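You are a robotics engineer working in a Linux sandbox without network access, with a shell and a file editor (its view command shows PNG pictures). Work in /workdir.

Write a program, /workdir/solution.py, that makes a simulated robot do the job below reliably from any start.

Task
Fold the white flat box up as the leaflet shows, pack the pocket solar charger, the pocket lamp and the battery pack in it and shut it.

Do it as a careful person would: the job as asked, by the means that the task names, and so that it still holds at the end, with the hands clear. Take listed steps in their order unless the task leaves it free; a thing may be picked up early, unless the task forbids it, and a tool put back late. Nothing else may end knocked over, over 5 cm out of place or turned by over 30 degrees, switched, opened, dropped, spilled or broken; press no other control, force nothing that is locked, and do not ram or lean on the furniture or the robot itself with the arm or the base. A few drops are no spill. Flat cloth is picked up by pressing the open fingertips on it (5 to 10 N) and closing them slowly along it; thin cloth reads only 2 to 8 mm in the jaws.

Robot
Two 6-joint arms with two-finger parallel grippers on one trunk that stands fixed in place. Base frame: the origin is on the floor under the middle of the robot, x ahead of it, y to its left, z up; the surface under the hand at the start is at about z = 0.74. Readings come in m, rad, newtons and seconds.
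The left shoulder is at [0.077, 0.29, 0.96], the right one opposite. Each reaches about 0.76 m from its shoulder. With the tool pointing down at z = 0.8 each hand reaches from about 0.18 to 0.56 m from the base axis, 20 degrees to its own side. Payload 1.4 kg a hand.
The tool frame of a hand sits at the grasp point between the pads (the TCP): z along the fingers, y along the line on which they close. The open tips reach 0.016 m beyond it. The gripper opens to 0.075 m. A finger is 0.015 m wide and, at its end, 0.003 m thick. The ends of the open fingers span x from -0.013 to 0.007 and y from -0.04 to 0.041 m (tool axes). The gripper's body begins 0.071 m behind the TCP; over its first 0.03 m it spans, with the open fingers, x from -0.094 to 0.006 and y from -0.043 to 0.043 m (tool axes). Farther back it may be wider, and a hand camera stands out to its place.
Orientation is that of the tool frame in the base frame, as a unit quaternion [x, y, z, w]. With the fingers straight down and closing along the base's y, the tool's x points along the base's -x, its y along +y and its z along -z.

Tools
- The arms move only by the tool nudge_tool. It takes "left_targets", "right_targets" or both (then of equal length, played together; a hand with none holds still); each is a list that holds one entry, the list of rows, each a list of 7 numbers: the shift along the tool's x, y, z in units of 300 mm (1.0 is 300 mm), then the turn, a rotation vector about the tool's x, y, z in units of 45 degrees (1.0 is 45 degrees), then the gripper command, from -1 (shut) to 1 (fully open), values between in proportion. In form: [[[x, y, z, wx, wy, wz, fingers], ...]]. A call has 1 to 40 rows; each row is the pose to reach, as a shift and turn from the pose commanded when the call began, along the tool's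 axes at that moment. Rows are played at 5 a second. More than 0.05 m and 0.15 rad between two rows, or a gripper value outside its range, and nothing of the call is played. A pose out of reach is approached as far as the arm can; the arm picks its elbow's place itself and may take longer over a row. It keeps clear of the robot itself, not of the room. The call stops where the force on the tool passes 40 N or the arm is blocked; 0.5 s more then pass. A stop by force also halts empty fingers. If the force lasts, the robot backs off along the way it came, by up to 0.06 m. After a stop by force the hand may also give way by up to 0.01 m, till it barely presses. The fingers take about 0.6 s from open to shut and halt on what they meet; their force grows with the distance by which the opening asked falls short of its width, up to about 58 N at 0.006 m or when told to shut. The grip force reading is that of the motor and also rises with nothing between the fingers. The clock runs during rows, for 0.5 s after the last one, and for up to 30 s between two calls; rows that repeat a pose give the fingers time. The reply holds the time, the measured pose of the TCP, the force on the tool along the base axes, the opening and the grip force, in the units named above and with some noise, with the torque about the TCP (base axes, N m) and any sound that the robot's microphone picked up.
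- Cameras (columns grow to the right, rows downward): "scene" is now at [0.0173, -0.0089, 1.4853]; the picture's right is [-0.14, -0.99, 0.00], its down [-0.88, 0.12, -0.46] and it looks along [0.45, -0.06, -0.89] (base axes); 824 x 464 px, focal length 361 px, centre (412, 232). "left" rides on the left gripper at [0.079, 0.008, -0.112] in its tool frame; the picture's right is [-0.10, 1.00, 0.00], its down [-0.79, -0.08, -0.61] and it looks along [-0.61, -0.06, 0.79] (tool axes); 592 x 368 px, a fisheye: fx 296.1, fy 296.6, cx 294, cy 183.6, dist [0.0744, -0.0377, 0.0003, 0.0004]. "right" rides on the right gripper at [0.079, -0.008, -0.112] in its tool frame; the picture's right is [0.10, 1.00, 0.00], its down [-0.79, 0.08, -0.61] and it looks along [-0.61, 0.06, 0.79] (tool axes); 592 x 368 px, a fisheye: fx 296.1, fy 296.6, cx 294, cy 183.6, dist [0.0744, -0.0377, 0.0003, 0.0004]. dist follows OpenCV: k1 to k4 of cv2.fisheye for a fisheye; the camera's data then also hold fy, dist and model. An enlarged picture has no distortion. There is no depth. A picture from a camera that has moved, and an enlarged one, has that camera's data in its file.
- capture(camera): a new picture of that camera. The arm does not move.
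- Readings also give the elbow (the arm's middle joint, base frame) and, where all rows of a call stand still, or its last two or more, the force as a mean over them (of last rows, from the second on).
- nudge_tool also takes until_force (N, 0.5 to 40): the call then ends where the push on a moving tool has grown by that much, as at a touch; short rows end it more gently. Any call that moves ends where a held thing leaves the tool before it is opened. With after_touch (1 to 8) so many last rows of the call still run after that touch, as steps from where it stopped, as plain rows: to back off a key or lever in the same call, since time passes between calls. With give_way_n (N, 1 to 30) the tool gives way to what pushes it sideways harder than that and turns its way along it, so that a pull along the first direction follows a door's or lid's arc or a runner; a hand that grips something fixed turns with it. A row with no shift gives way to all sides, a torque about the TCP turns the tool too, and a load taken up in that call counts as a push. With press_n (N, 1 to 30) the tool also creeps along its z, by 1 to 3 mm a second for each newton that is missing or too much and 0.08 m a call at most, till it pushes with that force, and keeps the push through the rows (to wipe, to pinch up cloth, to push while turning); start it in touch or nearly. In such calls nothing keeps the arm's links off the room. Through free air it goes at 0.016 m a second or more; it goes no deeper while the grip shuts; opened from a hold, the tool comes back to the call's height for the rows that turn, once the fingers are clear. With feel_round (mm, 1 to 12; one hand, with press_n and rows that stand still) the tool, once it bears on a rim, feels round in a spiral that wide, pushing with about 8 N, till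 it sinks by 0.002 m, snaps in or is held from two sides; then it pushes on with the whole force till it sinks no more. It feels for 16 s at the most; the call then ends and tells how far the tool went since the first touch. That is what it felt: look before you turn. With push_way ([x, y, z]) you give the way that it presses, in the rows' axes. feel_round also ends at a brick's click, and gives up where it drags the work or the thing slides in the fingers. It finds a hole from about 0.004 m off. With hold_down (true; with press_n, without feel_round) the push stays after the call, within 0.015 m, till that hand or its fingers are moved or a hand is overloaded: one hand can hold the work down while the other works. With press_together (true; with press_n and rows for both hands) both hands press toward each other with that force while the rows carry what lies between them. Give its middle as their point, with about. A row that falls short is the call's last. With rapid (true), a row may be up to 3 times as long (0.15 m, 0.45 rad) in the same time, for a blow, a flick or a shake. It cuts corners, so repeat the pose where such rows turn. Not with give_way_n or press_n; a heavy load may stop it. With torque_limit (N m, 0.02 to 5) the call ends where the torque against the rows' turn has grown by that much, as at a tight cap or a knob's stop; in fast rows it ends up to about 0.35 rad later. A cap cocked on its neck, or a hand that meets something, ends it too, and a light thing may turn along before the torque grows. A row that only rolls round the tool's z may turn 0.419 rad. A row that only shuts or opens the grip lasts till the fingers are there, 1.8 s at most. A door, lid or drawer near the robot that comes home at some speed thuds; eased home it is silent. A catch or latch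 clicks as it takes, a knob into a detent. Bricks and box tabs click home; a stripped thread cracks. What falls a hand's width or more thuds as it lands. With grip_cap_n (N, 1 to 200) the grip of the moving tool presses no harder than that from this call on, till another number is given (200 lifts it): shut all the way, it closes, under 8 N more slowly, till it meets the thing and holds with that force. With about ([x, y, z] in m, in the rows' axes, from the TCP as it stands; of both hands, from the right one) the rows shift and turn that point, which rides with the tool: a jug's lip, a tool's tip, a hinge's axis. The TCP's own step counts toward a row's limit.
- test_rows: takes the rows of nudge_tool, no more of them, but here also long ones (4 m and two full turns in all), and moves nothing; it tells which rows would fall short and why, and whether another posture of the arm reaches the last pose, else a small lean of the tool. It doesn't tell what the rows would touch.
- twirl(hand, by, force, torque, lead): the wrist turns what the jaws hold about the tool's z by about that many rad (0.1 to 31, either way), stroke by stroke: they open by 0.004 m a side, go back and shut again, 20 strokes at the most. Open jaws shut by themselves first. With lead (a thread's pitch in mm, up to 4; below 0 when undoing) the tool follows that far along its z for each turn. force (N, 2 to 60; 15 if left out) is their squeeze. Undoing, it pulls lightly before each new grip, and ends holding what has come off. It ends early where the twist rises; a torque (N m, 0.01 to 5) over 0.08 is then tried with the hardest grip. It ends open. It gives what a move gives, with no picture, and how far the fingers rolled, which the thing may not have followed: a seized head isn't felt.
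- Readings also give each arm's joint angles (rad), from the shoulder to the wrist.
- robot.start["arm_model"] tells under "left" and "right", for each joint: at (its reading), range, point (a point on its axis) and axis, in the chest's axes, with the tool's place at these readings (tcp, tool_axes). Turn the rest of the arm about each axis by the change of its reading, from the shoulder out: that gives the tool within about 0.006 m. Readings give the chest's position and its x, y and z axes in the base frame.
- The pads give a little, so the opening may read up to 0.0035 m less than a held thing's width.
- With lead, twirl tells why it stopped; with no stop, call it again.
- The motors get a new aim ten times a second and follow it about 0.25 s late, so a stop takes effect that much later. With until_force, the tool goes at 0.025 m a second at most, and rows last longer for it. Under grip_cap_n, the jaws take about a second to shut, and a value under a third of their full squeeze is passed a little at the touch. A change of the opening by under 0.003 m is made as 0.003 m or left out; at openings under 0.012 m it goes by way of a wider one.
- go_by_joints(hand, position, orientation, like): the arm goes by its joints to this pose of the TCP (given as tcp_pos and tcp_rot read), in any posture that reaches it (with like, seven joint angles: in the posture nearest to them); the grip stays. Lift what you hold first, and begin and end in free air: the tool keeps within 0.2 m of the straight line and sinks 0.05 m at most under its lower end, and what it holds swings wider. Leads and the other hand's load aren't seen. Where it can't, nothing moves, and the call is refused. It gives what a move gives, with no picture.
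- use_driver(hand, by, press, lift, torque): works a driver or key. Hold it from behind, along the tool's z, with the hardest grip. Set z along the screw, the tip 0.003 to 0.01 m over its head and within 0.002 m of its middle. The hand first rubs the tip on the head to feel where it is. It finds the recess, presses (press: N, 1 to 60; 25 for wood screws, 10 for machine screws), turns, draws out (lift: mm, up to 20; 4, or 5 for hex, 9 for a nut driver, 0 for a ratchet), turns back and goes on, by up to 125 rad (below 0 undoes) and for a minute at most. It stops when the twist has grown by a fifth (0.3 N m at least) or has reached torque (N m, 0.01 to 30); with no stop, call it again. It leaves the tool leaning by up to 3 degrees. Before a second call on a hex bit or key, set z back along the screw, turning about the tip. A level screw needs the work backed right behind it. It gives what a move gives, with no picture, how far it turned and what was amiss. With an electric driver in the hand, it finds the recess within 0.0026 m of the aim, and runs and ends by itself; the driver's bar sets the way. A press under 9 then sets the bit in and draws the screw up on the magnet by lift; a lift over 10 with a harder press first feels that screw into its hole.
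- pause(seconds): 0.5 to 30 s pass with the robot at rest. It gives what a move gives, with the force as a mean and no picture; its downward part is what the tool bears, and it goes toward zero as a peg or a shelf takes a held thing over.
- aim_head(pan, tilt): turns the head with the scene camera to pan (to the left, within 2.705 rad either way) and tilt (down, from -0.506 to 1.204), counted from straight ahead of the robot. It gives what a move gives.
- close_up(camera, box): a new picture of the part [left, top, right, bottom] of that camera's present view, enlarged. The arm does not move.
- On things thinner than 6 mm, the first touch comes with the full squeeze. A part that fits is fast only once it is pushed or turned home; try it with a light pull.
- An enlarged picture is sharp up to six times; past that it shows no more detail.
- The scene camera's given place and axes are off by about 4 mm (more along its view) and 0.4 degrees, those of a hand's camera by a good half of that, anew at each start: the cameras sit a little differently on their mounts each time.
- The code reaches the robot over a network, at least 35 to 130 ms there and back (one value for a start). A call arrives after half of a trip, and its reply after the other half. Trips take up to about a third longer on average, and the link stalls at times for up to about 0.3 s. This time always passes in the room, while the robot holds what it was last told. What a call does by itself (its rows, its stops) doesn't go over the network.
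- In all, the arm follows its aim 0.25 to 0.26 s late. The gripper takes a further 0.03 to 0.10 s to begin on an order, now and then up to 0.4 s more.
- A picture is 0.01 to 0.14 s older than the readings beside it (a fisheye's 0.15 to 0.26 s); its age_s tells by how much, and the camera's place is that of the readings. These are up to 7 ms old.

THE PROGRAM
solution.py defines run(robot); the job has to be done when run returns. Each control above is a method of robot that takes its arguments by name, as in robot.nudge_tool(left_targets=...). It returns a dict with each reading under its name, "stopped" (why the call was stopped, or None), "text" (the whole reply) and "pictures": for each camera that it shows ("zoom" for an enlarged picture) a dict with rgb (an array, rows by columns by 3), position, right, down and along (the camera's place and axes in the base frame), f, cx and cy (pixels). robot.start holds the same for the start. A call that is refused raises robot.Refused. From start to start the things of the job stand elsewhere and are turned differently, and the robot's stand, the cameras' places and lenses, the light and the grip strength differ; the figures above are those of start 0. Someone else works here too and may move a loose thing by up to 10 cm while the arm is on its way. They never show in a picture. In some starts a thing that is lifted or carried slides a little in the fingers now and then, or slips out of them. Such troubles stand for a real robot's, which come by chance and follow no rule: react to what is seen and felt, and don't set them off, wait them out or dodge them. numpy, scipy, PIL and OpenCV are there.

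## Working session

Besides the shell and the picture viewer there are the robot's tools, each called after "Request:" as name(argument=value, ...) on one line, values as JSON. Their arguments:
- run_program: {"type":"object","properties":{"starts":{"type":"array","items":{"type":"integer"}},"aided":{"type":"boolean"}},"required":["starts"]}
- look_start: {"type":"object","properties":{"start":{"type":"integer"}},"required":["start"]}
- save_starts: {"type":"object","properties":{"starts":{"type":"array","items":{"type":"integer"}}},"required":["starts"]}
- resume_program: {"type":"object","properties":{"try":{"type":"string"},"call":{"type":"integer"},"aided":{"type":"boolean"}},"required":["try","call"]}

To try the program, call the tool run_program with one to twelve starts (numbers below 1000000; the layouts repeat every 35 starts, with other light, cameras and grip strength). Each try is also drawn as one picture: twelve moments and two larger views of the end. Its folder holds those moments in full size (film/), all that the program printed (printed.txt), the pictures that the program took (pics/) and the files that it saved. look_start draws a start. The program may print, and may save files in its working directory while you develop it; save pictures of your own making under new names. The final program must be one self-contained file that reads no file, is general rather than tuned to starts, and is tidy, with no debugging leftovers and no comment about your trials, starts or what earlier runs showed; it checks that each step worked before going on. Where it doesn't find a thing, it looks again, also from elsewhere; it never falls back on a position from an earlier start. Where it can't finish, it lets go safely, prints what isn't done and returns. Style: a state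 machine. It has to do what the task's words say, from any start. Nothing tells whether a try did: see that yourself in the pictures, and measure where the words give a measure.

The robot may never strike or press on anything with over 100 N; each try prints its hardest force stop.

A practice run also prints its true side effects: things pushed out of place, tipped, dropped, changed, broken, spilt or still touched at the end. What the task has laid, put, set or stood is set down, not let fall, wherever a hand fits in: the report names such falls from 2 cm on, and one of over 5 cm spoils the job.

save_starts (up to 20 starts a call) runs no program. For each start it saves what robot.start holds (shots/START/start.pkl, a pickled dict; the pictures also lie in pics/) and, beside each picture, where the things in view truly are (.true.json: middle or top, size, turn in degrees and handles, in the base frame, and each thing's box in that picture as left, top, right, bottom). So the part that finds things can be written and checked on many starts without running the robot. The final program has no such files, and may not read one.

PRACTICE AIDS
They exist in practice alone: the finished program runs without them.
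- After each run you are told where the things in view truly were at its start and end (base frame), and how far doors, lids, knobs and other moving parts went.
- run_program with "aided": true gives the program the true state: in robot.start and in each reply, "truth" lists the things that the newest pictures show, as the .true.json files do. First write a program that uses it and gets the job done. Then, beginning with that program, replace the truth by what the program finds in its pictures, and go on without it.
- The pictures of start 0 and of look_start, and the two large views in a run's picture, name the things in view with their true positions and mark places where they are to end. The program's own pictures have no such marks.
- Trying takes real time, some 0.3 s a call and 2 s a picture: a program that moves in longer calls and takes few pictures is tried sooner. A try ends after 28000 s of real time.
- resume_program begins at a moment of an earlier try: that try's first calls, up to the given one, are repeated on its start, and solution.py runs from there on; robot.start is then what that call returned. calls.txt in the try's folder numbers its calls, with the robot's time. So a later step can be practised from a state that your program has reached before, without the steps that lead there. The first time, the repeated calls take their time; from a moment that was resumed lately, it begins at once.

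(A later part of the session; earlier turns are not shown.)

```bash
cd /workdir; cat parts/50_job.py
```

```text
# ---------------------------------------------------------------------------------------------------- the steps

class Fold:
    """A step of the leaflet: the angles that it should leave, the least that will do, and what else it may leave."""

    item = None

    def __init__(self, name, result, least, skills, state=lambda angles: None, mishaps=()):
        self.name, self.result, self.least, self.state, self.mishaps = name, result, least, state, mishaps
        self.variants = functools.lru_cache(None)(lambda state: tasks_of(skills(state)))
        self.tries = 0

    def done(self, eyes):
        return all(eyes.angles[panel] >= angle for panel, angle in self.least.items())

    def tasks(self, planner):
        return self.variants(self.state(planner.eyes.angles))

    def outcomes(self, angles):
        return [{**angles, **change} for change in (self.result, {}, *self.mishaps)]


class Lock(Fold):
    """A fold that is only done once its tabs have clicked."""

    def done(self, eyes):
        return super().done(eyes) and eyes.hands.clicked


class Pack:
    """The step of laying one thing in the tray."""

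    def __init__(self, item):
        self.name, self.item, self.tries = "pack the " + item, item, 0
        self.slot = Frame(4, ITEMS[item].slot, 0)
        grips = [item_grip(ITEMS[item].size, tilt, back) for tilt in (0, 15, 30) for back in (0, 1)]
        self.takes = grip_tasks(grips)
        self.lays = [Task(within(self.slot, grip.take), hand, grip) for grip in grips for hand in HANDS]

    def done(self, eyes):
        return eyes.in_tray(eyes.items[self.item])

    def take_for(self, lay, takes):
        """The easiest grip with the same hand at the same slant."""
        alike = [(ease, take) for ease, take in takes
                 if take.worker == lay.worker and take.grip.slant() == lay.grip.slant()]
        return max(alike, key=lambda rated: rated[0])[1] if alike else None

    def tasks(self, planner):
        takes = planner.takes(self.item, self.takes)
        return [lay for lay in self.lays if self.take_for(lay, takes)] or self.lays


def side_step(side):
    wall = SIDES[side] + " side"

    def skills(flat):
        return [on_side(side, fold_side(heading, tilt, holder, flat))
                for heading, holder in ((0, 0), (0, -90), (180, 90), (180, 180)) for tilt in (12, 24, 36)]

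    return Fold("fold up the " + wall, {wall: 82}, {wall: 71}, skills, lambda angles: angles[wall] < 14, [{wall: 25}])


def ears_step(side):
    ears = {-1: SIDES[side] + " front ear", 1: SIDES[side] + " back ear"}

    def skills(starts):
        return [on_side(side, fold_ears(grip_on_side(1, wall_grip(u, -97, tool(heading, 28), CARD)), dict(starts), tilt))
                for u, heading in ((25, 0), (-25, 180)) for tilt in (10, 18, 26)]

    def starts(angles):
        return tuple((end, round(angles[ear], -1)) for end, ear in ears.items() if angles[ear] < 74)

    return Fold("turn in the %s ears" % SIDES[side], dict.fromkeys(ears.values(), 88), dict.fromkeys(ears.values(), 74),
                skills, starts, [{ears[-1]: 88}])


def front_step():
    def skills(state):
        return [on_side(side, roll_front(state, wall_grip(20, -97, tool(0, 28), CARD), tilt, tool(*press)))
                for side in SIDES for tilt in (-5, 8, 20) for press in ((-90, 5), (90, 5), (-90, 14))]

    def state(angles):
        rolled = angles["front wall"] + angles["wall top"] + angles["inner wall"]
        if angles["front wall"] < 18:
            return "flat"
        return "raised" if rolled < 120 else "sprung" if rolled < 235 else "shut"

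    def front(*angles):
        return dict(zip(("front wall", "wall top", "inner wall"), angles))

    locked = {**front(89, 88, 91), **{name + part: 89 for name in SIDES.values() for part in (" side", " front ear")}}
    return Lock("roll the front wall over and lock it", locked, front(80, 45, 45), skills, state,
                [front(51, 51, 62), front(45, 0, 0), front(48, 35, 10)])


def wing_step(side):
    def skills(_):
        return [on_side(side, fold_edge(wall_grip(-53, -60, tool(*holder), DOUBLE_WALL), Frame(165, -92, 0), 102, *worker))
                for holder in itertools.product((90, -90), (5, 28)) for worker in itertools.product((0, 180), (5, 20, 35))]

    wing = SIDES[side] + " wing"
    return Fold("bend up the " + wing, {wing: 55}, {wing: 40}, skills)


def flap_step():
    def skills(_):
        return [fold_edge(wall_grip(-53, v, tool(*holder), DOUBLE_WALL), Frame(204.6, 0, 90), 140, *worker)
                for v in (-60, 60) for holder in itertools.product((90, -90), (5, 28))
                for worker in itertools.product((0, 180), (5, 20, 35))]

    return Fold("bend up the flap", {"flap": 78}, {"flap": 62}, skills)


def lid_step():
    def skills(state):
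        return [on_side(side, shut_lid(*state, *slants))
                for side in SIDES for slants in itertools.product((20, 28, 35), (-8, 0), (42, 48))]

    def state(angles):
        if angles["back wall"] < 14:
            return "open", 2 * round(angles["flap"] / 2) if angles["flap"] > 60 else 78
        return "half raised" if angles["back wall"] < 55 else "raised" if angles["lid"] < 52 else "wings in", 78

    def lid(back, top, wings, flap):
        return {"back wall": back, "lid": top, "left wing": wings, "right wing": wings, "flap": flap}

    return Fold("shut the lid", lid(90, 90, 87, 90), {"back wall": 80, "lid": 81}, skills, state,
                [lid(83, 66, 87, 70), lid(73, 31, 50, 76), lid(60, 10, 55, 76), lid(25, 0, 55, 78)])


def make_stages():
    """The leaflet's order. The steps within a stage may come in any order."""
    return [[side_step(side) for side in SIDES], [ears_step(side) for side in SIDES], [front_step()],
            [wing_step(side) for side in SIDES] + [flap_step()], [Pack(item) for item in ITEMS], [lid_step()]]


# ---------------------------------------------------------------------------------------------------- the job

class Job:
    """The state machine. Each state does one thing and returns the next state."""

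    MOST_TRIES, MOST_TROUBLES, MOST_MOVES = 4, 12, 45
    CARRY = 84

    def __init__(self, robot):
        self.hands = Hands(robot)
        self.eyes, self.planner, self.stages = Eyes(self.hands), None, make_stages()
        self.calibrations = {h: Calibration(arm, robot.start["pictures"][h]) for h, arm in self.hands.arms.items()}
        self.first_look = robot.start["pictures"]["scene"], self.hands.figures()
        self.uncalibrated = list(HANDS)
        self.step = self.task = self.path = self.item = self.target = None
        self.expected, self.troubles, self.moves = None, 0, 0

    def run(self):
        state = self.survey
        while state:
            try:
                state = state()
            except Trouble as trouble:
                print("While in '%s': %s." % (state.__name__, trouble))
                self.troubles += 1
                if self.task:
                    self.task.failures += 1
                state = None if state == self.give_up else self.recover
        undone = [step.name for stage in self.stages for step in stage if not (self.planner and step.done(self.eyes))]
        print("Not done: %s." % "; ".join(undone) if undone else "The box is folded, packed and shut.")

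    def survey(self):
        hands, eyes = self.hands, self.eyes
        hands.park("left")
        hands.go("right", hands.arms["right"].aside())
        eyes.find_blank()
        eyes.find_items(list(ITEMS))
        sights = [eyes.sight(eyes.capture(eyes.GAZES[0])), eyes.sight(*self.first_look)]
        hands.park()
        hands.room = eyes.room = Room([eyes.sight(eyes.capture(eyes.GAZES[0])), *sights], eyes.loose())
        self.planner = Planner(hands.arms, eyes)
        return self.calibrate

    def calibrate(self):
        """One hand looks at the flat blank from many sides, to learn where its readings are wrong."""
        hands, hand, box = self.hands, self.uncalibrated[0], self.eyes.box
        calibration = self.calibrations[hand]
        calibration.forget()
        for way in calibration.poses(box, hands.room, hands.arms[OTHER[hand]].figure()):
            hands.go(hand, way)
            hands.move({hand: [Way(), Way()]})
            calibration.add(hands.call("capture", camera=hand)["pictures"][hand], box)
        following = self.inspect()
        if abs(self.eyes.box.outer(RIM) - box.outer(RIM)).max() > 8:
            raise Trouble("the box has moved")
        if len(calibration.sightings) < 5:
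            raise Trouble("the %s hand saw too little of the box" % hand)
        self.uncalibrated.pop(0)
        return following if self.uncalibrated else self.choose

    def inspect(self):
        """Draw the hands back, and see how the box is folded and where everything lies."""
        eyes, self.task = self.eyes, None
        self.hands.park()
        guesses, free = self.expected or ([eyes.angles], [])
        sight = eyes.find_box(guesses, free)
        self.expected = None
        if eyes.angles["back wall"] < 14:
            missing = eyes.spot(sight, ITEMS, 0.8)
            if missing:
                eyes.find_items(missing)
        return self.calibrate if self.uncalibrated else self.choose

    def choose(self):
        """Take the next step where the box lies. Else haul the box first, and before either move things out of the way."""
        eyes, planner = self.eyes, self.planner
        while len(self.stages) > 2 and all(step.done(eyes) for step in self.stages[0]):
            self.stages.pop(0)
        stages = [steps for steps in ([step for step in stage if not step.done(eyes)] for stage in self.stages) if steps]
        self.moves += 1
        if not stages:
            return None
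        if self.moves > self.MOST_MOVES or any(step.tries >= self.MOST_TRIES for step in stages[0]):
            return self.give_up
        within_reach = [step for step in stages[0] if not step.item or planner.takes(step.item, step.takes)]
        if not within_reach:
            return self.plan_shift(stages[0][0].item, [], [])
        stages[0] = within_reach
        options = [(step, task) for step in stages[0] for task in [planner.pick(step.tasks(planner), eyes.box)] if task]
        if options:
            self.step, task = min(options, key=lambda option: len(planner.touched(option[1], eyes.box)))
            legs, tasks = [], [task] + [task for _, task in options]
        else:
            legs, tasks = planner.hauls([[step.tasks(planner) for step in stage] for stage in stages])
        for name in planner.in_the_way(legs, tasks):
            return self.plan_shift(name, legs, tasks)
        if legs:
            self.task, self.path = legs[0]
            return self.haul
        self.task = tasks[0]
        self.step.tries += 1
        return self.pack if self.step.item else self.fold

    def plan_shift(self, name, legs, tasks):
        self.item = name
        self.task, self.target = self.planner.shift(name, self.planner.sweep(legs, tasks, self.eyes.box))
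        return self.shift

    def fold(self):
        self.hands.clicked = False
        self.expected = self.step.outcomes(self.eyes.angles), list(self.step.least)
        self.hands.play(within(self.eyes.box, self.task.beats), self.task.worker, self.eyes.confirm_box)
        return self.inspect

    def haul(self):
        hands, eyes, hand, grip = self.hands, self.eyes, self.task.worker, self.task.grip
        hands.play(within(eyes.box, grip.take), hand, eyes.confirm_box)
        hands.move({hand: [Frame(*pose).ways([grip.carry])[0] for pose in fine_path(self.path)]})
        eyes.box = Frame(*self.path[-1])
        hands.play(within(eyes.box, grip.let), hand)
        return self.inspect

    def shift(self):
        self.carry(self.item, self.task, self.task.grip, self.target)
        return self.inspect

    def pack(self):
        step, box = self.step, self.eyes.box
        take = step.take_for(self.task, self.planner.takes(step.item, step.takes))
        self.carry(step.item, take, self.task.grip, Frame(*box.outer(step.slot.origin)[:2], box.pose[2]), up(THICKNESS))
        return self.inspect

    def carry(self, name, take, grip, target, ground=up(0)):
        """Take a thing and set it down at the target, with the grip as it is to be there."""
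        hands, hand, (hover, seize) = self.hands, take.worker, take.grip.take
        hands.play(within(self.eyes.items[name], [hover]), hand)
        origin = self.eyes.confirm_item(name, self.calibrations[hand])
        hands.play(within(origin, [Beat(hover.ways[0][-1:]), seize]), hand)
        start, end = origin.ways([take.grip.carry])[0], target.ways([grip.carry])[0]
        if seize.jaws:
            try:
                hands.move({hand: [start._replace(p=start.p * (1, 1, 0) + up(self.CARRY))]})
                hands.move({hand: hands.route(hand, end._replace(p=end.p * (1, 1, 0) + up(self.CARRY)), self.CARRY)})
                hands.settle([hand])
                if hands.arms[hand].width < seize.jaws[0]:
                    raise Trouble("the %s has slipped from the fingers" % name)
                if ground.any():
                    self.eyes.confirm_box()
            except Trouble:
                if hands.arms[hand].width >= seize.jaws[0]:
                    hands.move({hand: hands.route(hand, start._replace(p=start.p * (1, 1, 0) + up(self.CARRY)), self.CARRY)})
                    hands.play(within(origin, take.grip.let), hand)
                raise
        else:
            hands.move({hand: [start, end]}, 12)
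        self.eyes.items[name] = target
        hands.play(within(target, grip.let), hand)

    def recover(self):
        if self.troubles > self.MOST_TROUBLES:
            return self.give_up
        self.hands.let_go()
        return self.inspect if self.planner else self.survey

    def give_up(self):
        self.hands.let_go()
        self.hands.park()


def run(robot):
    Job(robot).run()
```

```bash
cd /workdir; cat parts/15_box.py parts/20_skills.py
```

```text
# ---------------------------------------------------------------------------------------------------- the box

Panel = namedtuple("Panel", "parent pivot axis outline")
SIDES = {-1: "right", 1: "left"}


def both_halves(half):
    return half + [(u, -v) for u, v in half[::-1]]


def make_panels():
    """The blank as it lies flat. Each panel turns up about its crease, and parents come before their children."""
    panels = {
        "floor": Panel(None, (0, 0), (0, 0), both_halves([(-56.5, 96.5), (56.5, 96.5)])),
        "front wall": Panel("floor", (-56.5, 0), (0, 1), both_halves([(-101.5, 97.8), (-61.5, 97.8), (-56.5, 96.5)])),
        "wall top": Panel("front wall", (-101.5, 0), (0, 1), both_halves([(-108.4, 93.2), (-101.5, 93.2)])),
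        "inner wall": Panel("wall top", (-108.4, 0), (0, 1), both_halves(
            [(-150.3, 35.5), (-153.3, 37.8), (-153.3, 68.6), (-150.3, 71), (-150.3, 90.5), (-108.4, 93.2)])),
        "back wall": Panel("floor", (56.5, 0), (0, -1), both_halves([(56.5, 96.1), (101.5, 96.1)])),
        "lid": Panel("back wall", (101.5, 0), (0, -1), both_halves([(101.5, 92), (204.6, 92)])),
        "flap": Panel("lid", (204.6, 0), (0, -1), both_halves([(204.6, 87), (241.5, 75.2)]))}
    for side, name in SIDES.items():
        def half(*outline):
            return [(u, side * v) for u, v in outline[::side]]

        wall = name + " side"
        panels[wall] = Panel("floor", (0, side * 96.5), (side, 0),
                             half((-53.5, 96.5), (-53.5, 141.5), (53.5, 141.5), (53.5, 96.5)))
        panels[name + " front ear"] = Panel(wall, (-53.2, 0), (0, 1), half(
            (-53.2, 100.2), (-110.8, 100.2), (-110.8, 129.5), (-91.5, 139.5), (-53.2, 139.5)))
        panels[name + " back ear"] = Panel(wall, (53.2, 0), (0, -1), half(
            (53.2, 139.5), (85.5, 139.5), (105, 129.5), (105, 100.2), (53.2, 100.2)))
        panels[name + " wing"] = Panel("lid", (0, side * 92), (side, 0), half(
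            (108, 92), (109.5, 99), (113.8, 106), (122.5, 114.2), (133.2, 121.1), (148.2, 128.7), (183, 128.7), (197.5, 92)))
    return panels


PANELS = make_panels()
FLAT = dict.fromkeys(PANELS, 0.0)
SLOTS = [[(u, side * v) for u, v in ((-51.5, 34.8), (-46.8, 34.8), (-46.8, 71.4), (-51.5, 71.4))] for side in SIDES]
THICKNESS = 3.0


def hinges(angles):
    """For each panel, the turn and the shift that take it from the flat blank to its folded place."""
    moves = {None: (np.eye(3), np.zeros(3))}
    for name, panel in PANELS.items():
        R, t = moves[panel.parent]
        step, pivot = turn(np.radians(angles[name]) * vec(*panel.axis, 0)), vec(*panel.pivot, THICKNESS / 2)
        moves[name] = R @ step, t + R @ (pivot - step @ pivot)
    return moves


def outlines(angles, height=THICKNESS / 2):
    """The corners of each panel in the box's frame. Height 0 is the card's outer face."""
    moves = hinges(angles)
    return {name: np.insert(np.array(panel.outline, float), 2, height, 1) @ moves[name][0].T + moves[name][1]
            for name, panel in PANELS.items()}


def footprint(angles):
    """Points all along the panels' outlines."""
    points = np.concatenate([np.linspace(a, b, int(np.linalg.norm(b - a) / 30) + 2)
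                             for outline in outlines(angles).values() for a, b in zip(outline, np.roll(outline, -1, 0))])
    return points[np.unique(np.round(points / 12), axis=0, return_index=True)[1]]


Item = namedtuple("Item", "size colour strength slot")
ITEMS = {"solar charger": Item((70, 48, 16), (0, 1, 0), 0.07, -51),
         "lamp": Item((70, 34, 18), (1, 1, 0), 0.45, 5),
         "battery pack": Item((69, 38, 19), (0, 0, 1), 0.3, 56)}


def block(size, margin=0):
    """Points around the foot and the top of a thing that lies on the table."""
    u, v = size[0] / 2 + margin, size[1] / 2 + margin
    outline = both_halves([(-u, 1), (-u, v - 3), (3 - u, v), (-u / 3, v), (u / 3, v), (u - 3, v), (u, v - 3), (u, 1)])
    return np.array([(*p, z) for p in outline for z in (2, size[2] - 1)])


# ---------------------------------------------------------------------------------------------------- the skills
# A skill is a list of beats in the frame of the box. One hand works and the other may hold.

class Beat:
    """Ways for the working and the holding hand, played together, and what follows them.

    step: the longest stride. settle: the hands are in free air and correct their place. wait: seconds for a crease
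    to take its set. jaws: the least and the most that the moved hand's jaws must read. leave: that hand goes to rest.
    until_click: left out once the tabs have been heard to click.
    """

    def __init__(self, work=(), hold=(), step=45, settle=False, wait=0, jaws=None, leave=False, until_click=False):
        self.ways = ([Way(*w) for w in work], [Way(*w) for w in hold])
        self.step, self.settle, self.wait, self.jaws, self.leave = step, settle, wait, jaws, leave
        self.until_click = until_click

    def but(self, work, hold):
        return Beat(work, hold, self.step, self.settle, self.wait, self.jaws, self.leave, self.until_click)


def within(frame, beats):
    return [b.but(*map(frame.ways, b.ways)) for b in beats]


def on_side(side, beats):
    """Skills are written for the box's right side (-1) and mirrored for its left (1)."""
    return within(Frame(0, 0, 0, side), beats)


def by_holder(beats):
    return [b.but(*b.ways[::-1]) for b in beats]


def still(rows, gap=None, force=(0, 0, 0)):
    return [(None, None, gap, force)] * rows


def drop(R, gap):
    """How far the lowest corner of the fingers lies under their middle."""
    return -min(R[2] @ (x, y, 0) for x in (-13, 7) for y in (-gap / 2 - 3, gap / 2 + 3))


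def set_of(bent):
    """The angle that a crease springs back to."""
    return 0.62 * (bent - 12)


CARD, DOUBLE_WALL, EAR = (1.0, 4.5), (8.1, 12.5), (36.8, 41)
LIGHTLY = 7.4


class Grip(namedtuple("Grip", "take carry let")):
    """The beats that take hold of something, the pose that carries it, and the beats that let it go."""

    def slant(self):
        return round(np.degrees(np.arccos(min(-self.carry.R[2, 2], 1))))


def grip_on_side(side, grip):
    return Grip(on_side(side, grip.take), Frame(0, 0, 0, side).ways([grip.carry])[0], on_side(side, grip.let))


def ear_grip(R):
    """One fingertip pushes against the edge of the flat back ear, which puts the other just over the slit beside it."""
    def outer_finger(v, z, lean, force=(0, 0, 0)):
        return vec(74, v, z + drop(R, 0)) + rx(lean) @ vec(0, 20, 0), rx(lean) @ R, 40, force

    p = vec(74, -119.8, drop(R, 0))
    take = [Beat([outer_finger(-147, 90, 8), outer_finger(-147, 12, 8)], settle=True),
            Beat([outer_finger(-147, 2, 8), outer_finger(-147, 0, 8, up(-2.5))], step=4),
            Beat([outer_finger(-129, 0, 8, (0, 2, -2))], step=3),
            Beat([outer_finger(-129, 0, 4, (0, 1, -4)), outer_finger(-129, 0, 1.5, (0, 0.5, -7))]
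                 + [outer_finger(-129, 0, -1, up(-10))] * 3 + still(3, 35.5, up(-8)), jaws=EAR)]
    return Grip(take, Way(p + up(1), R, 35.5, up(-1)), [Beat([(p, None, 42), (), (), (p + up(90),)])])


def wall_grip(u, v, R, jaws):
    """A pinch on an upright wall of the tray."""
    p, shut = vec(u, v, 27), LIGHTLY * (jaws == DOUBLE_WALL)
    take = [Beat([(p + up(70), R, 36), (p + up(32),)], settle=True), Beat([(p,)] + still(4, shut), step=16, jaws=jaws)]
    return Grip(take, Way(p + up(1.5), R, shut), [Beat([(p,), ()] + still(3, 36) + [(p + up(70),)])])


def ear_grips(sides):
    return [grip_on_side(side, ear_grip(tool(heading, tilt)))
            for side in sides for heading in (0, 180) for tilt in (12, 28)]


def side_grips(sides):
    return [grip_on_side(side, wall_grip(0, -97, tool(heading, tilt), CARD))
            for side in sides for heading in (0, 180) for tilt in (5, 28)]


def front_grips():
    return [wall_grip(-53, v, tool(heading, tilt), DOUBLE_WALL)
            for v in (-60, 60) for heading in (-90, 90) for tilt in (5, 28)]


def pinch_fold(start, top, heading, tilt):
    """Bend a pinched panel, whose crease is the x axis and which lies toward -y when flat, and let it go."""
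    def at(angle, gap=0, push=2):
        return (0, -16 * cosd(angle), 1.5 + 16 * sind(angle)), tool(heading, tilt, 90 - angle), gap, up(-push)

    def arc(a, b):
        return np.linspace(a, b, int(abs(b - a) / 15) + 2)[1:]

    rest = set_of(top) + 2
    return [Beat([at(a) for a in arc(start, top)], wait=2.5),
            Beat([at(a, 0, 1) for a in arc(top, rest)] + [at(rest, 0, 0), at(rest, 30, 0), ()]
                 + [((0, -60 * cosd(rest), 60 * sind(rest)),), ((0, -60 * cosd(rest), 100),)])]


def fold_side(heading, tilt, holder, prise):
    """Prise a side up by its back ear and then, with the floor held down, push it far enough over to stand."""
    floor, crease, R = vec(-30, 55, 3), vec(0, -96.5, 1.5), tool(heading, tilt, 35)
    grip, low = ear_grip(tool(heading, tilt)), 5 + drop(R, 0)

    def rolled(a, gap=grip.carry.gap, back=0):
        return crease + rx(-a) @ (grip.carry.p - crease + up(back - 1)), rx(-a) @ grip.carry.R, gap, up(-1)

    def pushed(a, push):
        n = vec(0, sind(a), cosd(a))
        return crease + 33 * vec(0, -cosd(a), sind(a)) - 4.5 * n, R, 0, push * n

    holder = ry(tilt * cosd(heading)) @ rx(-22) @ tool(holder)
    beats = [Beat((), [(floor + (0, 30, 95), holder, 0), (floor + up(12),)], settle=True),
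             Beat((), [(floor,), (floor, None, 0, (0, -2, -12))], step=4)]
    if prise:
        beats = (grip.take + [Beat([rolled(a) for a in (0, 13, 26, 39, 52)], wait=1.5), Beat([rolled(36), rolled(22)])]
                 + beats + [Beat([rolled(22, 42)] * 3 + [rolled(22, 42, 55)])])
    return beats + [
        Beat([((0, -160, 85), tool(heading, tilt, 15), 0), ((0, -160, low), R)], settle=True),
        Beat([((0, -131, low),)] + [pushed(a, 3) for a in range(30, 140, 15)] + [pushed(150, p) for p in (7, 11, 14)],
             step=12, wait=4.5),
        Beat([pushed(a, 0) for a in (145, 120, 90)] + [((0, -125, 40),), ((0, -125, 95), tool(heading, tilt, 15))],
             [(floor,), (floor,), (floor + (0, 30, 95),)], step=25)]


def fold_ears(grip, angles, tilt):
    """With the other side held, take each ear by its faces and turn it round its crease. End -1 is the front."""
    beats = by_holder(grip.take + [Beat([(*grip.carry[:3], up(-5))])])
    for end, start in angles.items():
        def at(a, gap, z=27):
            along = vec(end * cosd(a), sind(a), 0)
            return vec(end * 53.2, -97, z) + 36 * along, tool(90 + end * (90 + a), tilt), gap

        beats += [Beat([at(start, 40, 90), at(start, 40, 58)], settle=True),
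                  Beat([at(start, 40)] + still(4, 0), step=16, jaws=CARD),
                  Beat([at(a, 0) for a in np.linspace(start, 152, 14)[1:]], wait=4),
                  Beat([at(a, 0) for a in (136, 120, 105, 90)] + [at(90, 24)] * 3 + [at(90, 24, 90)])]
    return beats + by_holder(grip.let)


def roll_front(state, grip, tilt, press):
    """Raise the front wall, roll its top and the inner wall over the ears and squeeze the tabs up to their slots."""
    def hand(lean):
        return ry(-lean) @ tool(-90, tilt)

    def raised(a, r=78):
        n = vec(sind(a), 0, cosd(a))
        return vec(-56.5 - r * cosd(a), 0, 1.5 + r * sind(a)) - 4 * n, hand(30), 0, 3 * n

    def far_finger(p, lean, force, gap=44):
        return vec(*p) - (gap / 2 + 1.5) * vec(cosd(lean), 0, sind(lean)), hand(lean), gap, force

    def rolled(a, lean, push, gap=44):
        n = vec(cosd(a), 0, -sind(a))
        return far_finger(vec(-55 + 32 * sind(a), 0, 48 + 32 * cosd(a)) - 3 * n, lean, push * n - (3 * (a > 60), 0, 0), gap)

    def seat(gap):
        stroke = [((-53, 0, low + 14 - 4 * k), None, gap, up(-3.5 * k)) for k in (0, 1, 2, 3, 4, 4)]
        return Beat([((-53, 0, low + 14), None, 16)] * 3 + stroke, until_click=True)

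    floor, holder = vec(9, 0, 3) + 12 * unit(press[:, 0] * (1, 1, 0)), ry(30) @ press
    graze, low, edge = 3 + drop(hand(35), 0), 7 + drop(hand(0), 0), vec(-49, 0, 49)
    lock = [seat(gap) for gap in (9.4, 8.8, 8.2, 7.6, 9.2, 8.4, 0, 9.6, 9, 8.4, 7.8, 7)]
    lock += [Beat([((-53, 0, low + 8), None, 24)] * 3 + [((-53, 0, 80),)])]
    press_home = [Beat([(edge + up(25), tool(-90 + 50 * np.sign(tilt), tilt), 0), (), (edge + up(5),)]),
                  Beat([(edge,), (edge, None, 0, up(-22)), (), (edge,)], step=4), Beat([(edge + up(50),)])]
    if state == "shut":
        return [Beat([((-53, 0, 100), hand(0), 40), ((-53, 0, 65),)], settle=True)] + lock + press_home
    begin = [Beat([((-180, -15, 100), hand(35), 0), ((-178, -15, 20),)], settle=True)]
    roll = [Beat([raised(15, 80)] + [raised(a) for a in (30, 45, 60, 75, 88)], step=14),
            Beat([rolled(-10, 30, 3, gap) for gap in (10, 20, 32, 44)]),
            Beat([rolled(*x) for x in ((10, 28, 4.5), (30, 26, 5.5), (50, 24, 6), (70, 22, 6), (90, 20, 6), (90, 20, 6))],
                 step=6)]
    if state == "flat":
        begin = by_holder(grip.take) + [begin[0].but(begin[0].ways[0], [Way(grip.carry.p + up(38))]),
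                                        Beat([((-170, -15, graze),), ((-138, -10, graze),)], step=10),
                                        Beat((), [grip.carry], step=10)] + by_holder(grip.let)
    elif state == "sprung":
        begin = [Beat([far_finger((-62, 0, z), 20, up(0)) for z in (120, 76)], settle=True)]
        roll = [Beat([far_finger((-60, 0, 54), 20, up(-3)), far_finger((-42, 0, 52), 20, (2, 0, -4.5))]
                     + [rolled(90, 20, 6)] * 2, step=6)]
    return begin + within(Frame(5 * (state == "flat"), 0, 0), [
        Beat((), [(floor + (15, 0, 85), holder, 0), (floor + up(10),)], settle=state != "flat"),
        Beat((), [(floor,), (floor, None, 0, (-4, 0, -20))], step=4),
        *roll,
        Beat([far_finger((-22, 0, 35), 15, (-3, 0, -6))] * 2 + [far_finger((-21, 0, 20), 8, (-1, 0, -6))] * 2
             + [far_finger((-18, 0, low), 2, up(-3))] * 2, step=6),
        Beat([((-50, 0, low), hand(0), 44, up(-3))], step=6),
        Beat([way for gap in (34, 26, 20, 15) for way in still(2, gap, up(-3))]),
        *lock, Beat((), [(floor,), (floor + (20, 0, 90),)], leave=True), *press_home])


def fold_edge(grip, crease, top, heading, tilt):
    """One hand lifts the tray, so that the other gets a wing or the flap between its jaws and can bend it."""
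    R = tool(heading, tilt, 42)
    low = 4.5 + drop(R, 54)
    beats = [Beat([((0, -62, 95), tool(heading, tilt, 20), 54), ((0, -58, low), R)], settle=True),
             Beat([((0, -12, low),)], step=12),
             Beat([(None, None, gap) for gap in (40, 28, 16, 0, 0)], jaws=(1, 16)),
             Beat([((0, -16 * sind(42), 1.5 + 16 * cosd(42)),)], step=8)]
    reach, slide, close, lower = within(crease, beats)
    return (by_holder(grip.take)
            + [reach.but(reach.ways[0], [(grip.carry.p + up(27),)]), slide, close,
               lower.but(lower.ways[0], [(grip.carry.p - up(2),)]), Beat((), grip.let[0].ways[0], leave=True)]
            + within(crease, pinch_fold(48, top, heading, tilt)))


def on_lid(a, r, v, depth):
    """A point r from the lid's crease and depth under the lid, with the back wall up and the lid bent by a."""
    return vec(56.5, v, 46.5) + r * vec(-sind(a), 0, cosd(a)) + depth * into_lid(a)


def into_lid(a):
    return vec(-cosd(a), 0, -sind(a))


def down_lid(a):
    return vec(sind(a), 0, -cosd(a))


def astride(a, v, push, squeeze=0, bear=0, gap=62, roll=18):
    """One finger on the lid at v, the other down beside its right wing. Bearing on the crease keeps the tray put."""
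    R = turn(np.radians(roll) * down_lid(a)) @ tool(0, 55 - 0.6 * a)
    return on_lid(a, 68, v, -3) + R[:, 1] * gap / 2, R, gap, push * into_lid(a) + bear * down_lid(a) + (0, squeeze, 0)


def shut_lid(state, flap, tilt, front_tilt, plate_lean):
    """Raise the back wall and the lid, squeeze the wings in between the sides, tuck the flap in and press."""
    back_crease, front = vec(56.5, 0, 1.5), ry(-48) @ tool(-90, front_tilt)
    wall, holder = vec(-15, 96.5, 35), tool(180, 54)

    def behind(lean):
        return ry(lean) @ tool(-90, tilt)

    def by_flap(a, gap, out=0):
        p = vec(148.1, 0, 0) + (17 + out) * vec(cosd(flap), 0, sind(flap))
        return back_crease + ry(-a) @ p, behind(90 - flap - a), gap, ry(-a) @ up(1.5 * (a > 0))

    def under_lid(a):
        n = vec(-sind(a), 0, cosd(a))
        return back_crease + (110 * cosd(a), -50, 110 * sind(a)) - 5 * n, behind(40), 0, 1.5 * n

    def plate(a, v, squeeze=0):
        R = turn(-np.radians(np.interp(v, (95, 118), (14, 2))) * down_lid(a)) @ tool(180, plate_lean)
        return on_lid(a, 64, v, 16), R, 0, squeeze * ((0, -1, 0) + 0.5 * down_lid(a))

    def tuck(a, bend, push, r=24, clear=3):
        out = a + 90 + bend
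        n = vec(-sind(out), 0, cosd(out))
        return on_lid(a, 103, 25, 0) + r * vec(cosd(out), 0, sind(out)) - clear * n, front, 0, push * n

    away = -holder[:, 2]
    over_wall = [(wall + 30 * away + up(50), holder, 30), (wall + 30 * away,)]
    hold_wall = Beat((), [(wall,)] + still(4, 0) + still(2, 0, up(-9)), step=12, jaws=CARD)
    behind_lid = (on_lid(12, 66, -50, -3), behind(40), 0, 2 * into_lid(12))
    if state == "open":
        beats = [
            Beat([(by_flap(0, 36, 45)[0] + up(40), behind(90 - flap), 36), by_flap(0, 36, 34)], over_wall, settle=True),
            hold_wall,
            Beat([by_flap(0, 36)] + [by_flap(0, 0)] * 4, jaws=CARD),
            Beat([by_flap(a, 0) for a in (12, 24, 36, 50)], step=30, wait=1.5),
            Beat([by_flap(36, 0), by_flap(26, 0)] + [by_flap(26, 36)] * 3 + [by_flap(26, 36, 45)]
                 + [((250, -50, 140), behind(30), 0), ((250, -50, 14), behind(40)), ((180, -50, 14),)], step=35),
            Beat([under_lid(a) for a in (15, 30, 45, 60, 75, 90)] + [behind_lid], step=20)]
    elif state == "half raised":
        beats = [Beat([((250, -50, 140), behind(30), 0), ((250, -50, 14), behind(40))], over_wall, settle=True), hold_wall,
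                 Beat([((180, -50, 14),)] + [under_lid(a) for a in (15, 30, 45, 60, 75, 90)] + [behind_lid], step=20)]
    else:
        beats = [Beat([((120, -50, 200), behind(40), 0), ((120, -50, 105),)], over_wall, settle=True), hold_wall,
                 Beat([behind_lid], step=20)]
    beats += [
        Beat([astride(24, -52, 2, gap=gap, roll=-6) for gap in (0, 20, 40, 62)], step=20),
        Beat([astride(30, -52, 2.5, 0, 1)], wait=3),
        Beat([astride(26, -52, 1.5, 0, 1)],
             [(wall,)] + still(3, 24) + [(wall + 30 * away,), ((-50, 118, 76), plate(26, 118)[1])]),
        Beat((), [((-50, 124, 80), None, 0)] * 2),
        Beat((), [plate(26, 120)], step=20, settle=True),
        Beat([astride(26, -40, 1.5, 2, 1)] + [astride(28, -30, 2, 4.2, 2)] * 2,
             [plate(26, 107, 2)] + [plate(28, 96, 4.2)] * 2, step=6),
        *[Beat([astride(a, -29, 3, 5, 2)], [plate(a, 95, 5)], step=4) for a in (36, 45, 54, 62)],
        Beat([astride(62, -40, 3.5), astride(62, -52, 3.5)], [plate(62, 107), plate(62, 118)], step=10),
        Beat((), [((-55, 120, 110),), ((-110, 25, 110), front), tuck(59, 72, 0, clear=20)])]
    if state == "wings in":
        p, R, gap, _ = astride(48, -52, 0)
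        beats = [Beat([(p + up(60), R, gap), (p + up(12),)], [((-110, 25, 130), front, 0)], settle=True),
                 Beat([astride(55, -52, 2), astride(62, -52, 3.5)], step=8), Beat((), [tuck(59, 65, 0, clear=20)])]
    return beats + [
        Beat([astride(61, -52, 4, 0, -1)], [tuck(59, *x) for x in ((80, 0), (95, 1.5), (110, 2.5), (118, 3), (118, 3))],
             step=4),
        *[Beat([astride(a, -52, 5.5, 0, -2)], [tuck(a - 2, 115, 3, r)], step=4) for a, r in ((68, 24), (73, 24), (79, 20))],
        Beat((), [((-80, 25, 64),), ((-100, 25, 120),)], leave=True),
        Beat([astride(85, -52, 5), astride(90, -52, 8), astride(90, -52, 10)], step=6, wait=1),
        Beat([astride(90, -52, 0), ((0, -85, 120),)], step=20)]
```

```bash
cd /workdir; cat parts/25_play.py parts/40_see.py
```

```text
def item_grip(size, tilt, back):
    """A grip across a thing that lies along its frame's x axis."""
    R, width = tool(180 * back, tilt), size[1]
    p = rz(180 * back) @ vec(9 - tilt / 4, 0, 4 + max(drop(R, 0) - 2, 0))
    take = [Beat([(p + up(75), R, width + 22), (p + up(40),)], settle=True),
            Beat([(p,)] + still(4, width - 5), step=12, jaws=(width - 4.5, width + 2.5))]
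    return Grip(take, Way(p + up(28), R, width - 5),
                [Beat([(p + up(12),), (p + up(2),), ()], step=8), Beat(still(3, width + 7) + [(p + up(75),)], step=25)])


def drag_grip(size, heading, tilt):
    """Both fingertips pressed on top of a thing, to draw it over the table."""
    R = tool(heading, tilt)
    p = up(size[2] + drop(R, 10)) - 3 * R[:, 0] * (1, 1, 0)
    take = [Beat([(p + up(60), R, 10), (p + up(25),)], settle=True), Beat([(p + up(4),), (p, None, None, up(-6)), ], step=6)]
    return Grip(take, Way(p, R, 10, up(-6)), [Beat([(p,), (p + up(60),)], step=20)])


# ---------------------------------------------------------------------------------------------------- the hands

class Hands(Body):
    """Plays skills, and finds ways through free air between them."""

    def __init__(self, robot):
        super().__init__(robot)
        self.room = None

    def sweep(self, hand, q, stops, gap):
        """Fingertip poses along which the joints turn evenly from stop to stop, never dipping between them."""
        arm, ways = self.arms[hand], []
        for stop in stops:
            goal, low = arm.posture(stop.p, stop.R)[0], min(arm.true_tip(q)[0][2], stop.p[2])
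            for share in np.linspace(0, 1, int(abs(goal - q).max() / 0.12) + 2)[1:-1]:
                p, R = arm.true_tip(q + share * (goal - q))
                ways.append(Way(np.maximum(p, (-np.inf, -np.inf, low)), R, gap))
            ways.append(Way(stop.p, stop.R, gap))
            q = goal
        return ways

    def route(self, hand, goal, over=110):
        """The ways from where a hand is to a pose, over the things on the table and clear of the other arm."""
        arm, other = self.arms[hand], self.arms[OTHER[hand]].figure()
        here = arm.aim
        if np.linalg.norm((goal.p - here.p)[:2]) < 40 and np.linalg.norm(turn_of(here.R.T @ goal.R)) < 0.5:
            return [goal]
        ends = [Way(np.maximum(w.p, (-np.inf, -np.inf, over)), w.R) for w in (here, goal)]
        ends = [high if arm.posture(high.p, high.R)[1] > 1 else w for high, w in zip(ends, (here, goal))]
        first, last = arm.posture(ends[0].p, here.R)[0], arm.posture(*ends[1][:2])[0]
        midways, best = [arm.true_tip(first + share * (last - first)) for share in (0.25, 0.75)], None
        detours = [[]] + [[Way(np.maximum(p, (-np.inf, -np.inf, over)) + up(rise) - pull * unit((p - arm.points[0]) * (1, 1, 0)), R)
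                           for p, R in midways] for rise in (0, 60, 120) for pull in (50, 100, 0, 160, -50)] + [[arm.rest()]]
        for detour in detours:
            ways = [Way(ends[0].p, here.R)] + self.sweep(hand, first, detour + ends[1:], goal.gap)
            p, R = np.array([w.p for w in ways]), np.array([w.R for w in ways])
            _, joints, corners = arm.posture(p, R)
            balls = arm.balls(p, R, 50, corners)
            room = min(apart(balls, other).min() - 10, 10 * joints.min(),
                       self.room.clearance(balls).min() if self.room else np.inf)
            if best is None or room > best[0] + 3:
                best = room, ways
            if room > 12:
                break
        if best[0] < -15:
            raise Trouble("the %s hand finds no free way" % hand)
        return best[1] + [goal]

    def go(self, hand, goal):
        self.move({hand: self.route(hand, goal)})
        self.arms[hand].anchor()
        self.arms[hand].parked = False

    def park(self, *hands):
        for hand in hands or HANDS:
            if not self.arms[hand].parked:
                self.go(hand, self.arms[hand].rest())
                self.arms[hand].parked = True

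    def let_go(self):
        """Wherever the hands are: stop pushing, open what they hold and draw them back."""
        busy = {h: arm for h, arm in self.arms.items() if not arm.parked}
        for arm in busy.values():
            arm.restart()
        if busy:
            self.move({h: [Way()] * 2 + [Way(gap=max(arm.gap, arm.width + 24 * (arm.width > 0.8)))] * 4
                       for h, arm in busy.items()})
        for hand, arm in sorted(busy.items(), key=lambda item: -item[1].aim.p[2]):
            p, R = arm.aim[:2]
            if p[2] < 100:
                self.move({hand: [Way(p - 35 * R[:, 2]), Way((p - 35 * R[:, 2]) * (1, 1, 0) + up(max(p[2] + 35, 100)))]}, 20)

    def play(self, beats, worker, check=None):
        """Play a skill. The check is made as soon as a hand has settled over its work."""
        for beat in beats:
            if beat.until_click and self.clicked:
                continue
            ways = {h: w for h, w in zip((worker, OTHER[worker]), beat.ways) if w}
            for hand, (first, *_) in ways.items():
                if self.arms[hand].parked:
                    self.go(hand, first)
            self.move(ways, beat.step)
            if beat.settle:
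                self.settle(list(ways))
                if check:
                    check = check()
            if beat.wait:
                self.wait(beat.wait)
            hand = next(iter(ways))
            if beat.jaws and not beat.jaws[0] <= self.arms[hand].width <= beat.jaws[1]:
                raise Trouble("the %s jaws read %.1f mm" % (hand, self.arms[hand].width))
            if beat.leave:
                self.park(hand)


# ---------------------------------------------------------------------------------------------------- the seeing

def cut_edges():
    """For the panels whose corrugated edge shows when they stand: points on that edge and their outward normals."""
    edges = {}
    for name, panel in PANELS.items():
        if name.split()[-1] in ("side", "ear", "wing", "flap"):
            outline, points = np.array(panel.outline), []
            for a, b in zip(outline, np.roll(outline, -1, 0)):
                outward = unit(b - a)[::-1] * (1, -1)
                outward *= np.sign(outward @ (a - outline.mean(0)))
                if outward @ np.cross((*panel.axis, 0), up(-1))[:2] > -0.5 and not (name.endswith("side") and abs(outward[0]) > 0.5):
                    n = int(np.linalg.norm(b - a) / 3)
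                    points += [(*p, THICKNESS / 2, *outward, 0) for p in np.linspace(a, b, 2 * n + 1)[1::2]]
            edges[name] = np.hsplit(np.array(points), 2)
    return edges


CUT_EDGES = cut_edges()
FACES = {name: np.array([(*p, z) for z in (0.8, THICKNESS) for p in panel.outline]) for name, panel in PANELS.items()}


def climb(score, x, steps, rounds):
    """The best place near x, by ever smaller steps along each axis."""
    x, steps, best = np.array(x, float), np.array(steps, float), score(x)
    for _ in range(rounds):
        for _ in range(5):
            before = best
            for step in np.r_[np.diag(steps), -np.diag(steps)]:
                value = score(x + step)
                if value > best:
                    x, best = x + step, value
            if best == before:
                break
        steps /= 2
    return x, best


def box_candidates(view, angles, count=3):
    """Poses at which the box, a bright shape on dark ground, fits the picture best."""
    pixels = view.pixels(PLAN)
    light = cv2.copyMakeBorder(sample(tones(view.rgb), pixels)[..., 0], 60, 60, 60, 60, cv2.BORDER_REPLICATE)
    shapes, fits = outlines(angles).values(), []
    for yaw in range(-180, 180, 5):
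        shape = np.zeros((121, 121), np.uint8)
        for outline in shapes:
            paint(shape, (outline @ rz(yaw).T)[:, 1::-1] / CELL + 60, 1)
        ring = cv2.dilate(shape, np.ones((7, 7))) - shape
        lining = shape - cv2.erode(shape, np.ones((7, 7)))
        fit = cv2.matchTemplate(light, np.float32(lining / lining.sum() - ring / ring.sum()), cv2.TM_CCORR)
        fit *= view.shows(pixels) & (np.linalg.norm(PLAN, axis=-1) < 900)
        fits.append((fit.max(), *PLAN.reshape(-1, 3)[fit.argmax(), :2], yaw))
    chosen = []
    for _, *pose in sorted(fits, reverse=True):
        if all(abs(wrap(pose[2] - other[2])) > 25 for other in chosen):
            chosen.append(pose)
    return chosen[:count]


def colours(view, box):
    """The tones of the table around the flat blank, and those of the blank."""
    picture = tones(view.rgb)
    ring, lining = (view.pixels(box.outer(RIM + k * RIM_NORMALS)) for k in (16, -12))
    around = sample(picture, ring[view.shows(ring)])
    table = np.median(around[around[:, 1] >= np.percentile(around[:, 1], 35)], 0)
    return table, np.median(sample(picture, lining[view.shows(lining)]), 0)


def item_candidates(view, table, hidden, name):
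    """The places where something of a thing's colour and shape lies in full view, and how well each fits."""
    item, found = ITEMS[name], []
    own, corners = np.array(item.colour, bool), block(item.size, -1)
    balanced = view.rgb * np.exp(vec(1, 0, -1) * (table[1] - 0.1) / 2 - table[0])
    vivid = balanced[..., own].min(-1) - balanced[..., ~own].max(-1) > item.strength
    mask = cv2.morphologyEx(np.uint8(vivid & (hidden == 0)), cv2.MORPH_CLOSE, np.ones((5, 5)))
    for outline in cv2.findContours(mask, cv2.RETR_EXTERNAL, cv2.CHAIN_APPROX_SIMPLE)[0]:
        hull = np.float32(cv2.convexHull(outline)[:, 0])
        middle, sides, yaw = cv2.minAreaRect(np.float32(view.ground(hull, item.size[2] / 2)[:, :2]))
        if not 0.3 < sides[0] * sides[1] / (item.size[0] * item.size[1]) < 2.2 or not view.shows(hull, 1).all():
            continue

        def overlap(pose):
            model = cv2.convexHull(np.float32(view.pixels(Frame(*pose).outer(corners))))
            shared = cv2.intersectConvexConvex(model, hull)[0]
            return shared / (cv2.contourArea(model) + cv2.contourArea(hull) - shared)

        pose, fit = max((climb(overlap, (*middle, yaw + spin), (4, 4, 8), 5) for spin in (0, 90)), key=lambda f: f[1])
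        found.append((Frame(*pose), fit))
    return found


class Sight:
    """A picture of the head camera, read for where it shows card and where bare table."""

    def __init__(self, view, table, white, arms, room):
        self.view, self.table, self.white = view, table, white
        self.hidden = np.zeros(view.rgb.shape[:2], np.uint8)
        for balls in arms:
            sizes = (Arm.RADII + 14) * view.focal[0] / np.maximum((balls - view.place) @ view.axes[:, 2], 50)
            for pixel, size in zip(np.clip(view.pixels(balls), -9999, 9999), sizes):
                cv2.circle(self.hidden, tuple(map(int, pixel)), int(size), 1, -1)
        paint_hull(self.hidden, view.pixels(np.maximum(PLATFORM, (60, -np.inf, 0))), 1)
        clear = self.hidden == 0
        if room:
            ground = view.ground(np.stack(np.meshgrid(*map(np.arange, view.size)), -1))
            clear &= lookup((room.inside > 5) & (distance_from(room.taken) > 5), ground)
        light, blue = np.moveaxis((tones(view.rgb) - table) / (white - table), -1, 0)
        self.card = np.float32(np.clip(4 * np.maximum(light, 0.85 * blue) - 2.1, -1, 1) * clear)
        brown = white[1] - tones(view.rgb, 1.3)[..., 1]
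        self.brown = np.float32(np.clip(brown / 0.25, 0, 1) * (brown < 0.8) * (self.hidden == 0))

    def ignore(self, items):
        for name, frame in items.items():
            for image in (self.card, self.brown):
                paint_hull(image, self.view.pixels(frame.outer(block(ITEMS[name].size, 4))), 0)
        return self

    def in_view(self):
        pixels = self.view.pixels(PLAN)
        return self.view.shows(pixels) & (sample(self.hidden, pixels) == 0)

    def bare_table(self):
        """The cells of the plan that have the table's colour."""
        light, blue = np.moveaxis(sample(tones(self.view.rgb, 1.2), self.view.pixels(PLAN)) - self.table, -1, 0)
        contrast = self.table[1] - self.white[1]
        return self.in_view() & (-0.7 < light) & (light < 0.36) & (-0.42 * contrast < blue) & (blue < 0.16)

    def silhouette(self, frame, moves):
        mask = np.zeros(self.card.shape, np.uint8)
        for name, face in FACES.items():
            paint_hull(mask, self.view.pixels(frame.outer(face @ moves[name][0].T + moves[name][1])), 1)
        return mask

    def score(self, pose, moves):
        """Square millimetres of card under the model, less those of table, plus its cut edges that are seen."""
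        frame, view = Frame(*pose), self.view
        mask = self.silhouette(frame, moves)
        area = cv2.mean(self.card, mask)[0] * cv2.countNonZero(mask) * ((frame.origin - view.place) @ view.axes[:, 2] / view.focal[0]) ** 2
        points = frame.outer(np.concatenate([p @ moves[name][0].T + moves[name][1] for name, (p, _) in CUT_EDGES.items()]))
        normals = np.concatenate([n @ moves[name][0].T for name, (_, n) in CUT_EDGES.items()]) @ frame.axes.T
        facing = np.clip(2 * normals @ unit(view.place - frame.origin), 0, 1)
        return area + 24 * facing @ sample(self.brown, view.pixels(points))

    def agreement(self, pose, angles):
        """The share of the band along the model's outline that looks as it should."""
        mask = self.silhouette(Frame(*pose), hinges(angles))
        band = (cv2.dilate(mask, np.ones((13, 13))) > cv2.erode(mask, np.ones((13, 13)))) & (self.card != 0)
        return np.mean((self.card[band] > 0) == (mask[band] > 0)) if band.sum() > 600 else np.nan

    def place_box(self, pose, angles, coarse=8):
        moves = hinges(angles)
        return climb(lambda x: self.score(x, moves), pose, (coarse, coarse, coarse / 3), int(np.log2(coarse)) + 2)

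    def fit_box(self, pose, guesses, free):
        """The pose and the free angles that fit best, starting from the best of some guesses at the angles."""
        (pose, _), angles = max(((self.place_box(pose, angles), angles) for angles in guesses), key=lambda fit: fit[0][1])
        for name in free:
            trials = ({**angles, name: angle} for angle in (angles[name], *range(0, 130, 3)))
            angles = max(trials, key=lambda trial: self.score(pose, hinges(trial)) - 0.5 * abs(trial[name] - angles[name]))
        x, _ = climb(lambda x: self.score(x[:3], hinges({**angles, **dict(zip(free, x[3:]))})),
                     (*pose, *(angles[name] for name in free)), (2, 2, 0.7, *[4] * len(free)), 3)
        return x[:3], {**angles, **dict(zip(free, x[3:]))}


class Eyes:
    """The head camera, and what it has last seen of the box and the three things."""

    GAZES = ((-0.3, 1.1), (0.25, 1.1), (-0.85, 1.1), (-0.3, 0.85))

    def __init__(self, hands):
        self.hands, self.correction, self.gaze = hands, np.zeros((2, 3)), None
        self.wide = self.colours = self.room = self.box = None
        self.angles, self.items = dict(FLAT), {}

    def view(self, picture):
        view = View(picture)
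        return view.moved((self.correction @ view.axes.T).ravel())

    def sight(self, picture, arms=None):
        return Sight(self.view(picture), *self.colours, arms or self.hands.figures(), self.room)

    def capture(self, gaze):
        if gaze != self.gaze:
            self.hands.call("aim_head", pan=gaze[0], tilt=gaze[1])
        self.gaze, self.wide = gaze, self.hands.call("capture", camera="scene")["pictures"]["scene"]
        return self.wide

    def close_up(self, points, margin):
        wide = self.view(self.wide)
        pixels = wide.pixels(np.concatenate([points + (x, y, 0) for x in (-margin, margin) for y in (-margin, margin)]))
        half = wide.size * np.clip((np.ptp(pixels, axis=0) / wide.size).max(), 0.2, 1) / 2
        middle = np.clip((pixels.min(0) + pixels.max(0)) / 2, half, wide.size - half)
        box = [int(edge) for edge in (*(middle - half), *(middle + half))]
        return self.sight(self.hands.call("close_up", camera="scene", box=box)["pictures"]["zoom"])

    def find_blank(self):
        """Find the flat blank anew. Its known shape also tells how the camera sits on its mount."""
        for gaze in self.GAZES:
            wide, fits = self.view(self.capture(gaze)), []
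            for pose in box_candidates(wide, FLAT):
                self.colours = colours(wide, Frame(*pose))
                sight = self.sight(self.wide)
                pose = sight.place_box(pose, FLAT)[0]
                fits.append((sight.agreement(pose, FLAT), *pose))
            for _, *pose in sorted(np.nan_to_num(fits).tolist(), reverse=True):
                self.box = Frame(*pose)
                self.colours = colours(wide, self.box)
                sight = self.close_up(self.box.outer(RIM), 25)
                self.box = Frame(*sight.place_box(pose, FLAT, 4)[0])
                by, _, share = align(sight.view, self.box, sight.hidden, (6, 0.01), (12, 8, 4, 2.5, 2))
                if share > 0.7:
                    self.correction = self.correction + by.reshape(2, 3) @ sight.view.axes
                    return
        raise Trouble("the flat box is not to be seen")

    def loose(self):
        """The outlines of what may be moved."""
        return ([self.box.outer(outline) for outline in outlines(self.angles).values()]
                + [frame.outer(block(ITEMS[name].size)) for name, frame in self.items.items()])

    def in_tray(self, frame):
        return (abs(self.box.inner(frame.outer(block((60, 25, 0))))[:, :2]) < (54, 97)).all()

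    def spot(self, sight, names, least):
        """Note where the sight shows the things, and return those that it does not show."""
        missing = []
        for name in names:
            expected = self.items.get(name, self.box).origin
            found = [(fit - np.linalg.norm(frame.origin - expected) / 1000, frame)
                     for frame, fit in item_candidates(sight.view, sight.table, sight.hidden, name)
                     if fit > (0.4 if self.in_tray(frame) else least) and np.linalg.norm(frame.origin - expected) < 600]
            if found:
                self.items[name] = max(found, key=lambda f: f[0])[1]
            else:
                missing.append(name)
        return missing

    def find_items(self, names):
        """Look closely where the things were, then over the whole table, then in other directions."""
        def missing_from_close(names):
            known = [self.items[name].origin for name in names if name in self.items]
            return self.spot(self.close_up(np.array(known), 70), names, 0.8) if known else names

        names = missing_from_close(names)
        for gaze in (self.gaze, *self.GAZES):
            if names:
                self.spot(self.sight(self.capture(gaze)), names, 0.7)
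                names = missing_from_close(names)
        if names:
            raise Trouble("the %s is not to be seen" % names[0])

    def fit(self, pose, guesses, free):
        sight = self.close_up(Frame(*pose).outer(np.concatenate([footprint(angles) for angles in guesses])), 25)
        pose, angles = sight.ignore(self.items).fit_box(pose, guesses, free)
        return sight, pose, angles

    def find_box(self, guesses, free):
        """Fit the box's pose and free angles where it was, or else wherever it is. Gives the sight that showed it."""
        sight, pose, angles = self.fit(self.box.pose, guesses, free)
        for gaze in (self.gaze, *self.GAZES, None):
            if sight.agreement(pose, angles) > 0.85:
                self.box, self.angles = Frame(*pose[:2], wrap(pose[2])), angles
                return sight
            if gaze:
                wide = self.sight(self.capture(gaze)).ignore(self.items)
                starts = [(start, angles) for angles in guesses for start in box_candidates(wide.view, angles)]
                starts += [(self.box.pose + (x, y, 0), guesses[0]) for x in (-60, 0, 60) for y in (-60, 0, 60)]
                pose = max((wide.place_box(*start) for start in starts), key=lambda fit: fit[1])[0]
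                sight, pose, angles = self.fit(pose, guesses, free)
        raise Trouble("the box is not to be seen")

    def confirm_box(self):
        """With the hands over the box, see that it still lies where it was."""
        sight = self.close_up(self.box.outer(footprint(self.angles)), 25).ignore(self.items)
        if sight.agreement(self.box.pose, self.angles) < 0.72:
            raise Trouble("the box has moved")

    def confirm_item(self, name, calibration):
        """With a hand over a thing, see through that hand's camera just where it lies."""
        hand, frame = calibration.arm.name, self.items[name]
        view, _ = calibration.view(self.hands.call("capture", camera=hand)["pictures"][hand])
        near = [(fit, seen) for seen, fit in item_candidates(view, np.median(calibration.tables, 0), 0, name)
                if fit > 0.6 and np.linalg.norm(seen.origin - frame.origin) < 16]
        if not near:
            raise Trouble("the %s has moved" % name)
        fit, seen = max(near, key=lambda found: found[0])
        spin = wrap(2 * (seen.pose[2] - frame.pose[2])) / 2
        if abs(spin) > 15 and fit > 0.85:
            raise Trouble("the %s has been turned" % name)
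        return Frame(*seen.pose[:2], frame.pose[2] + spin) if fit > 0.85 else frame
```

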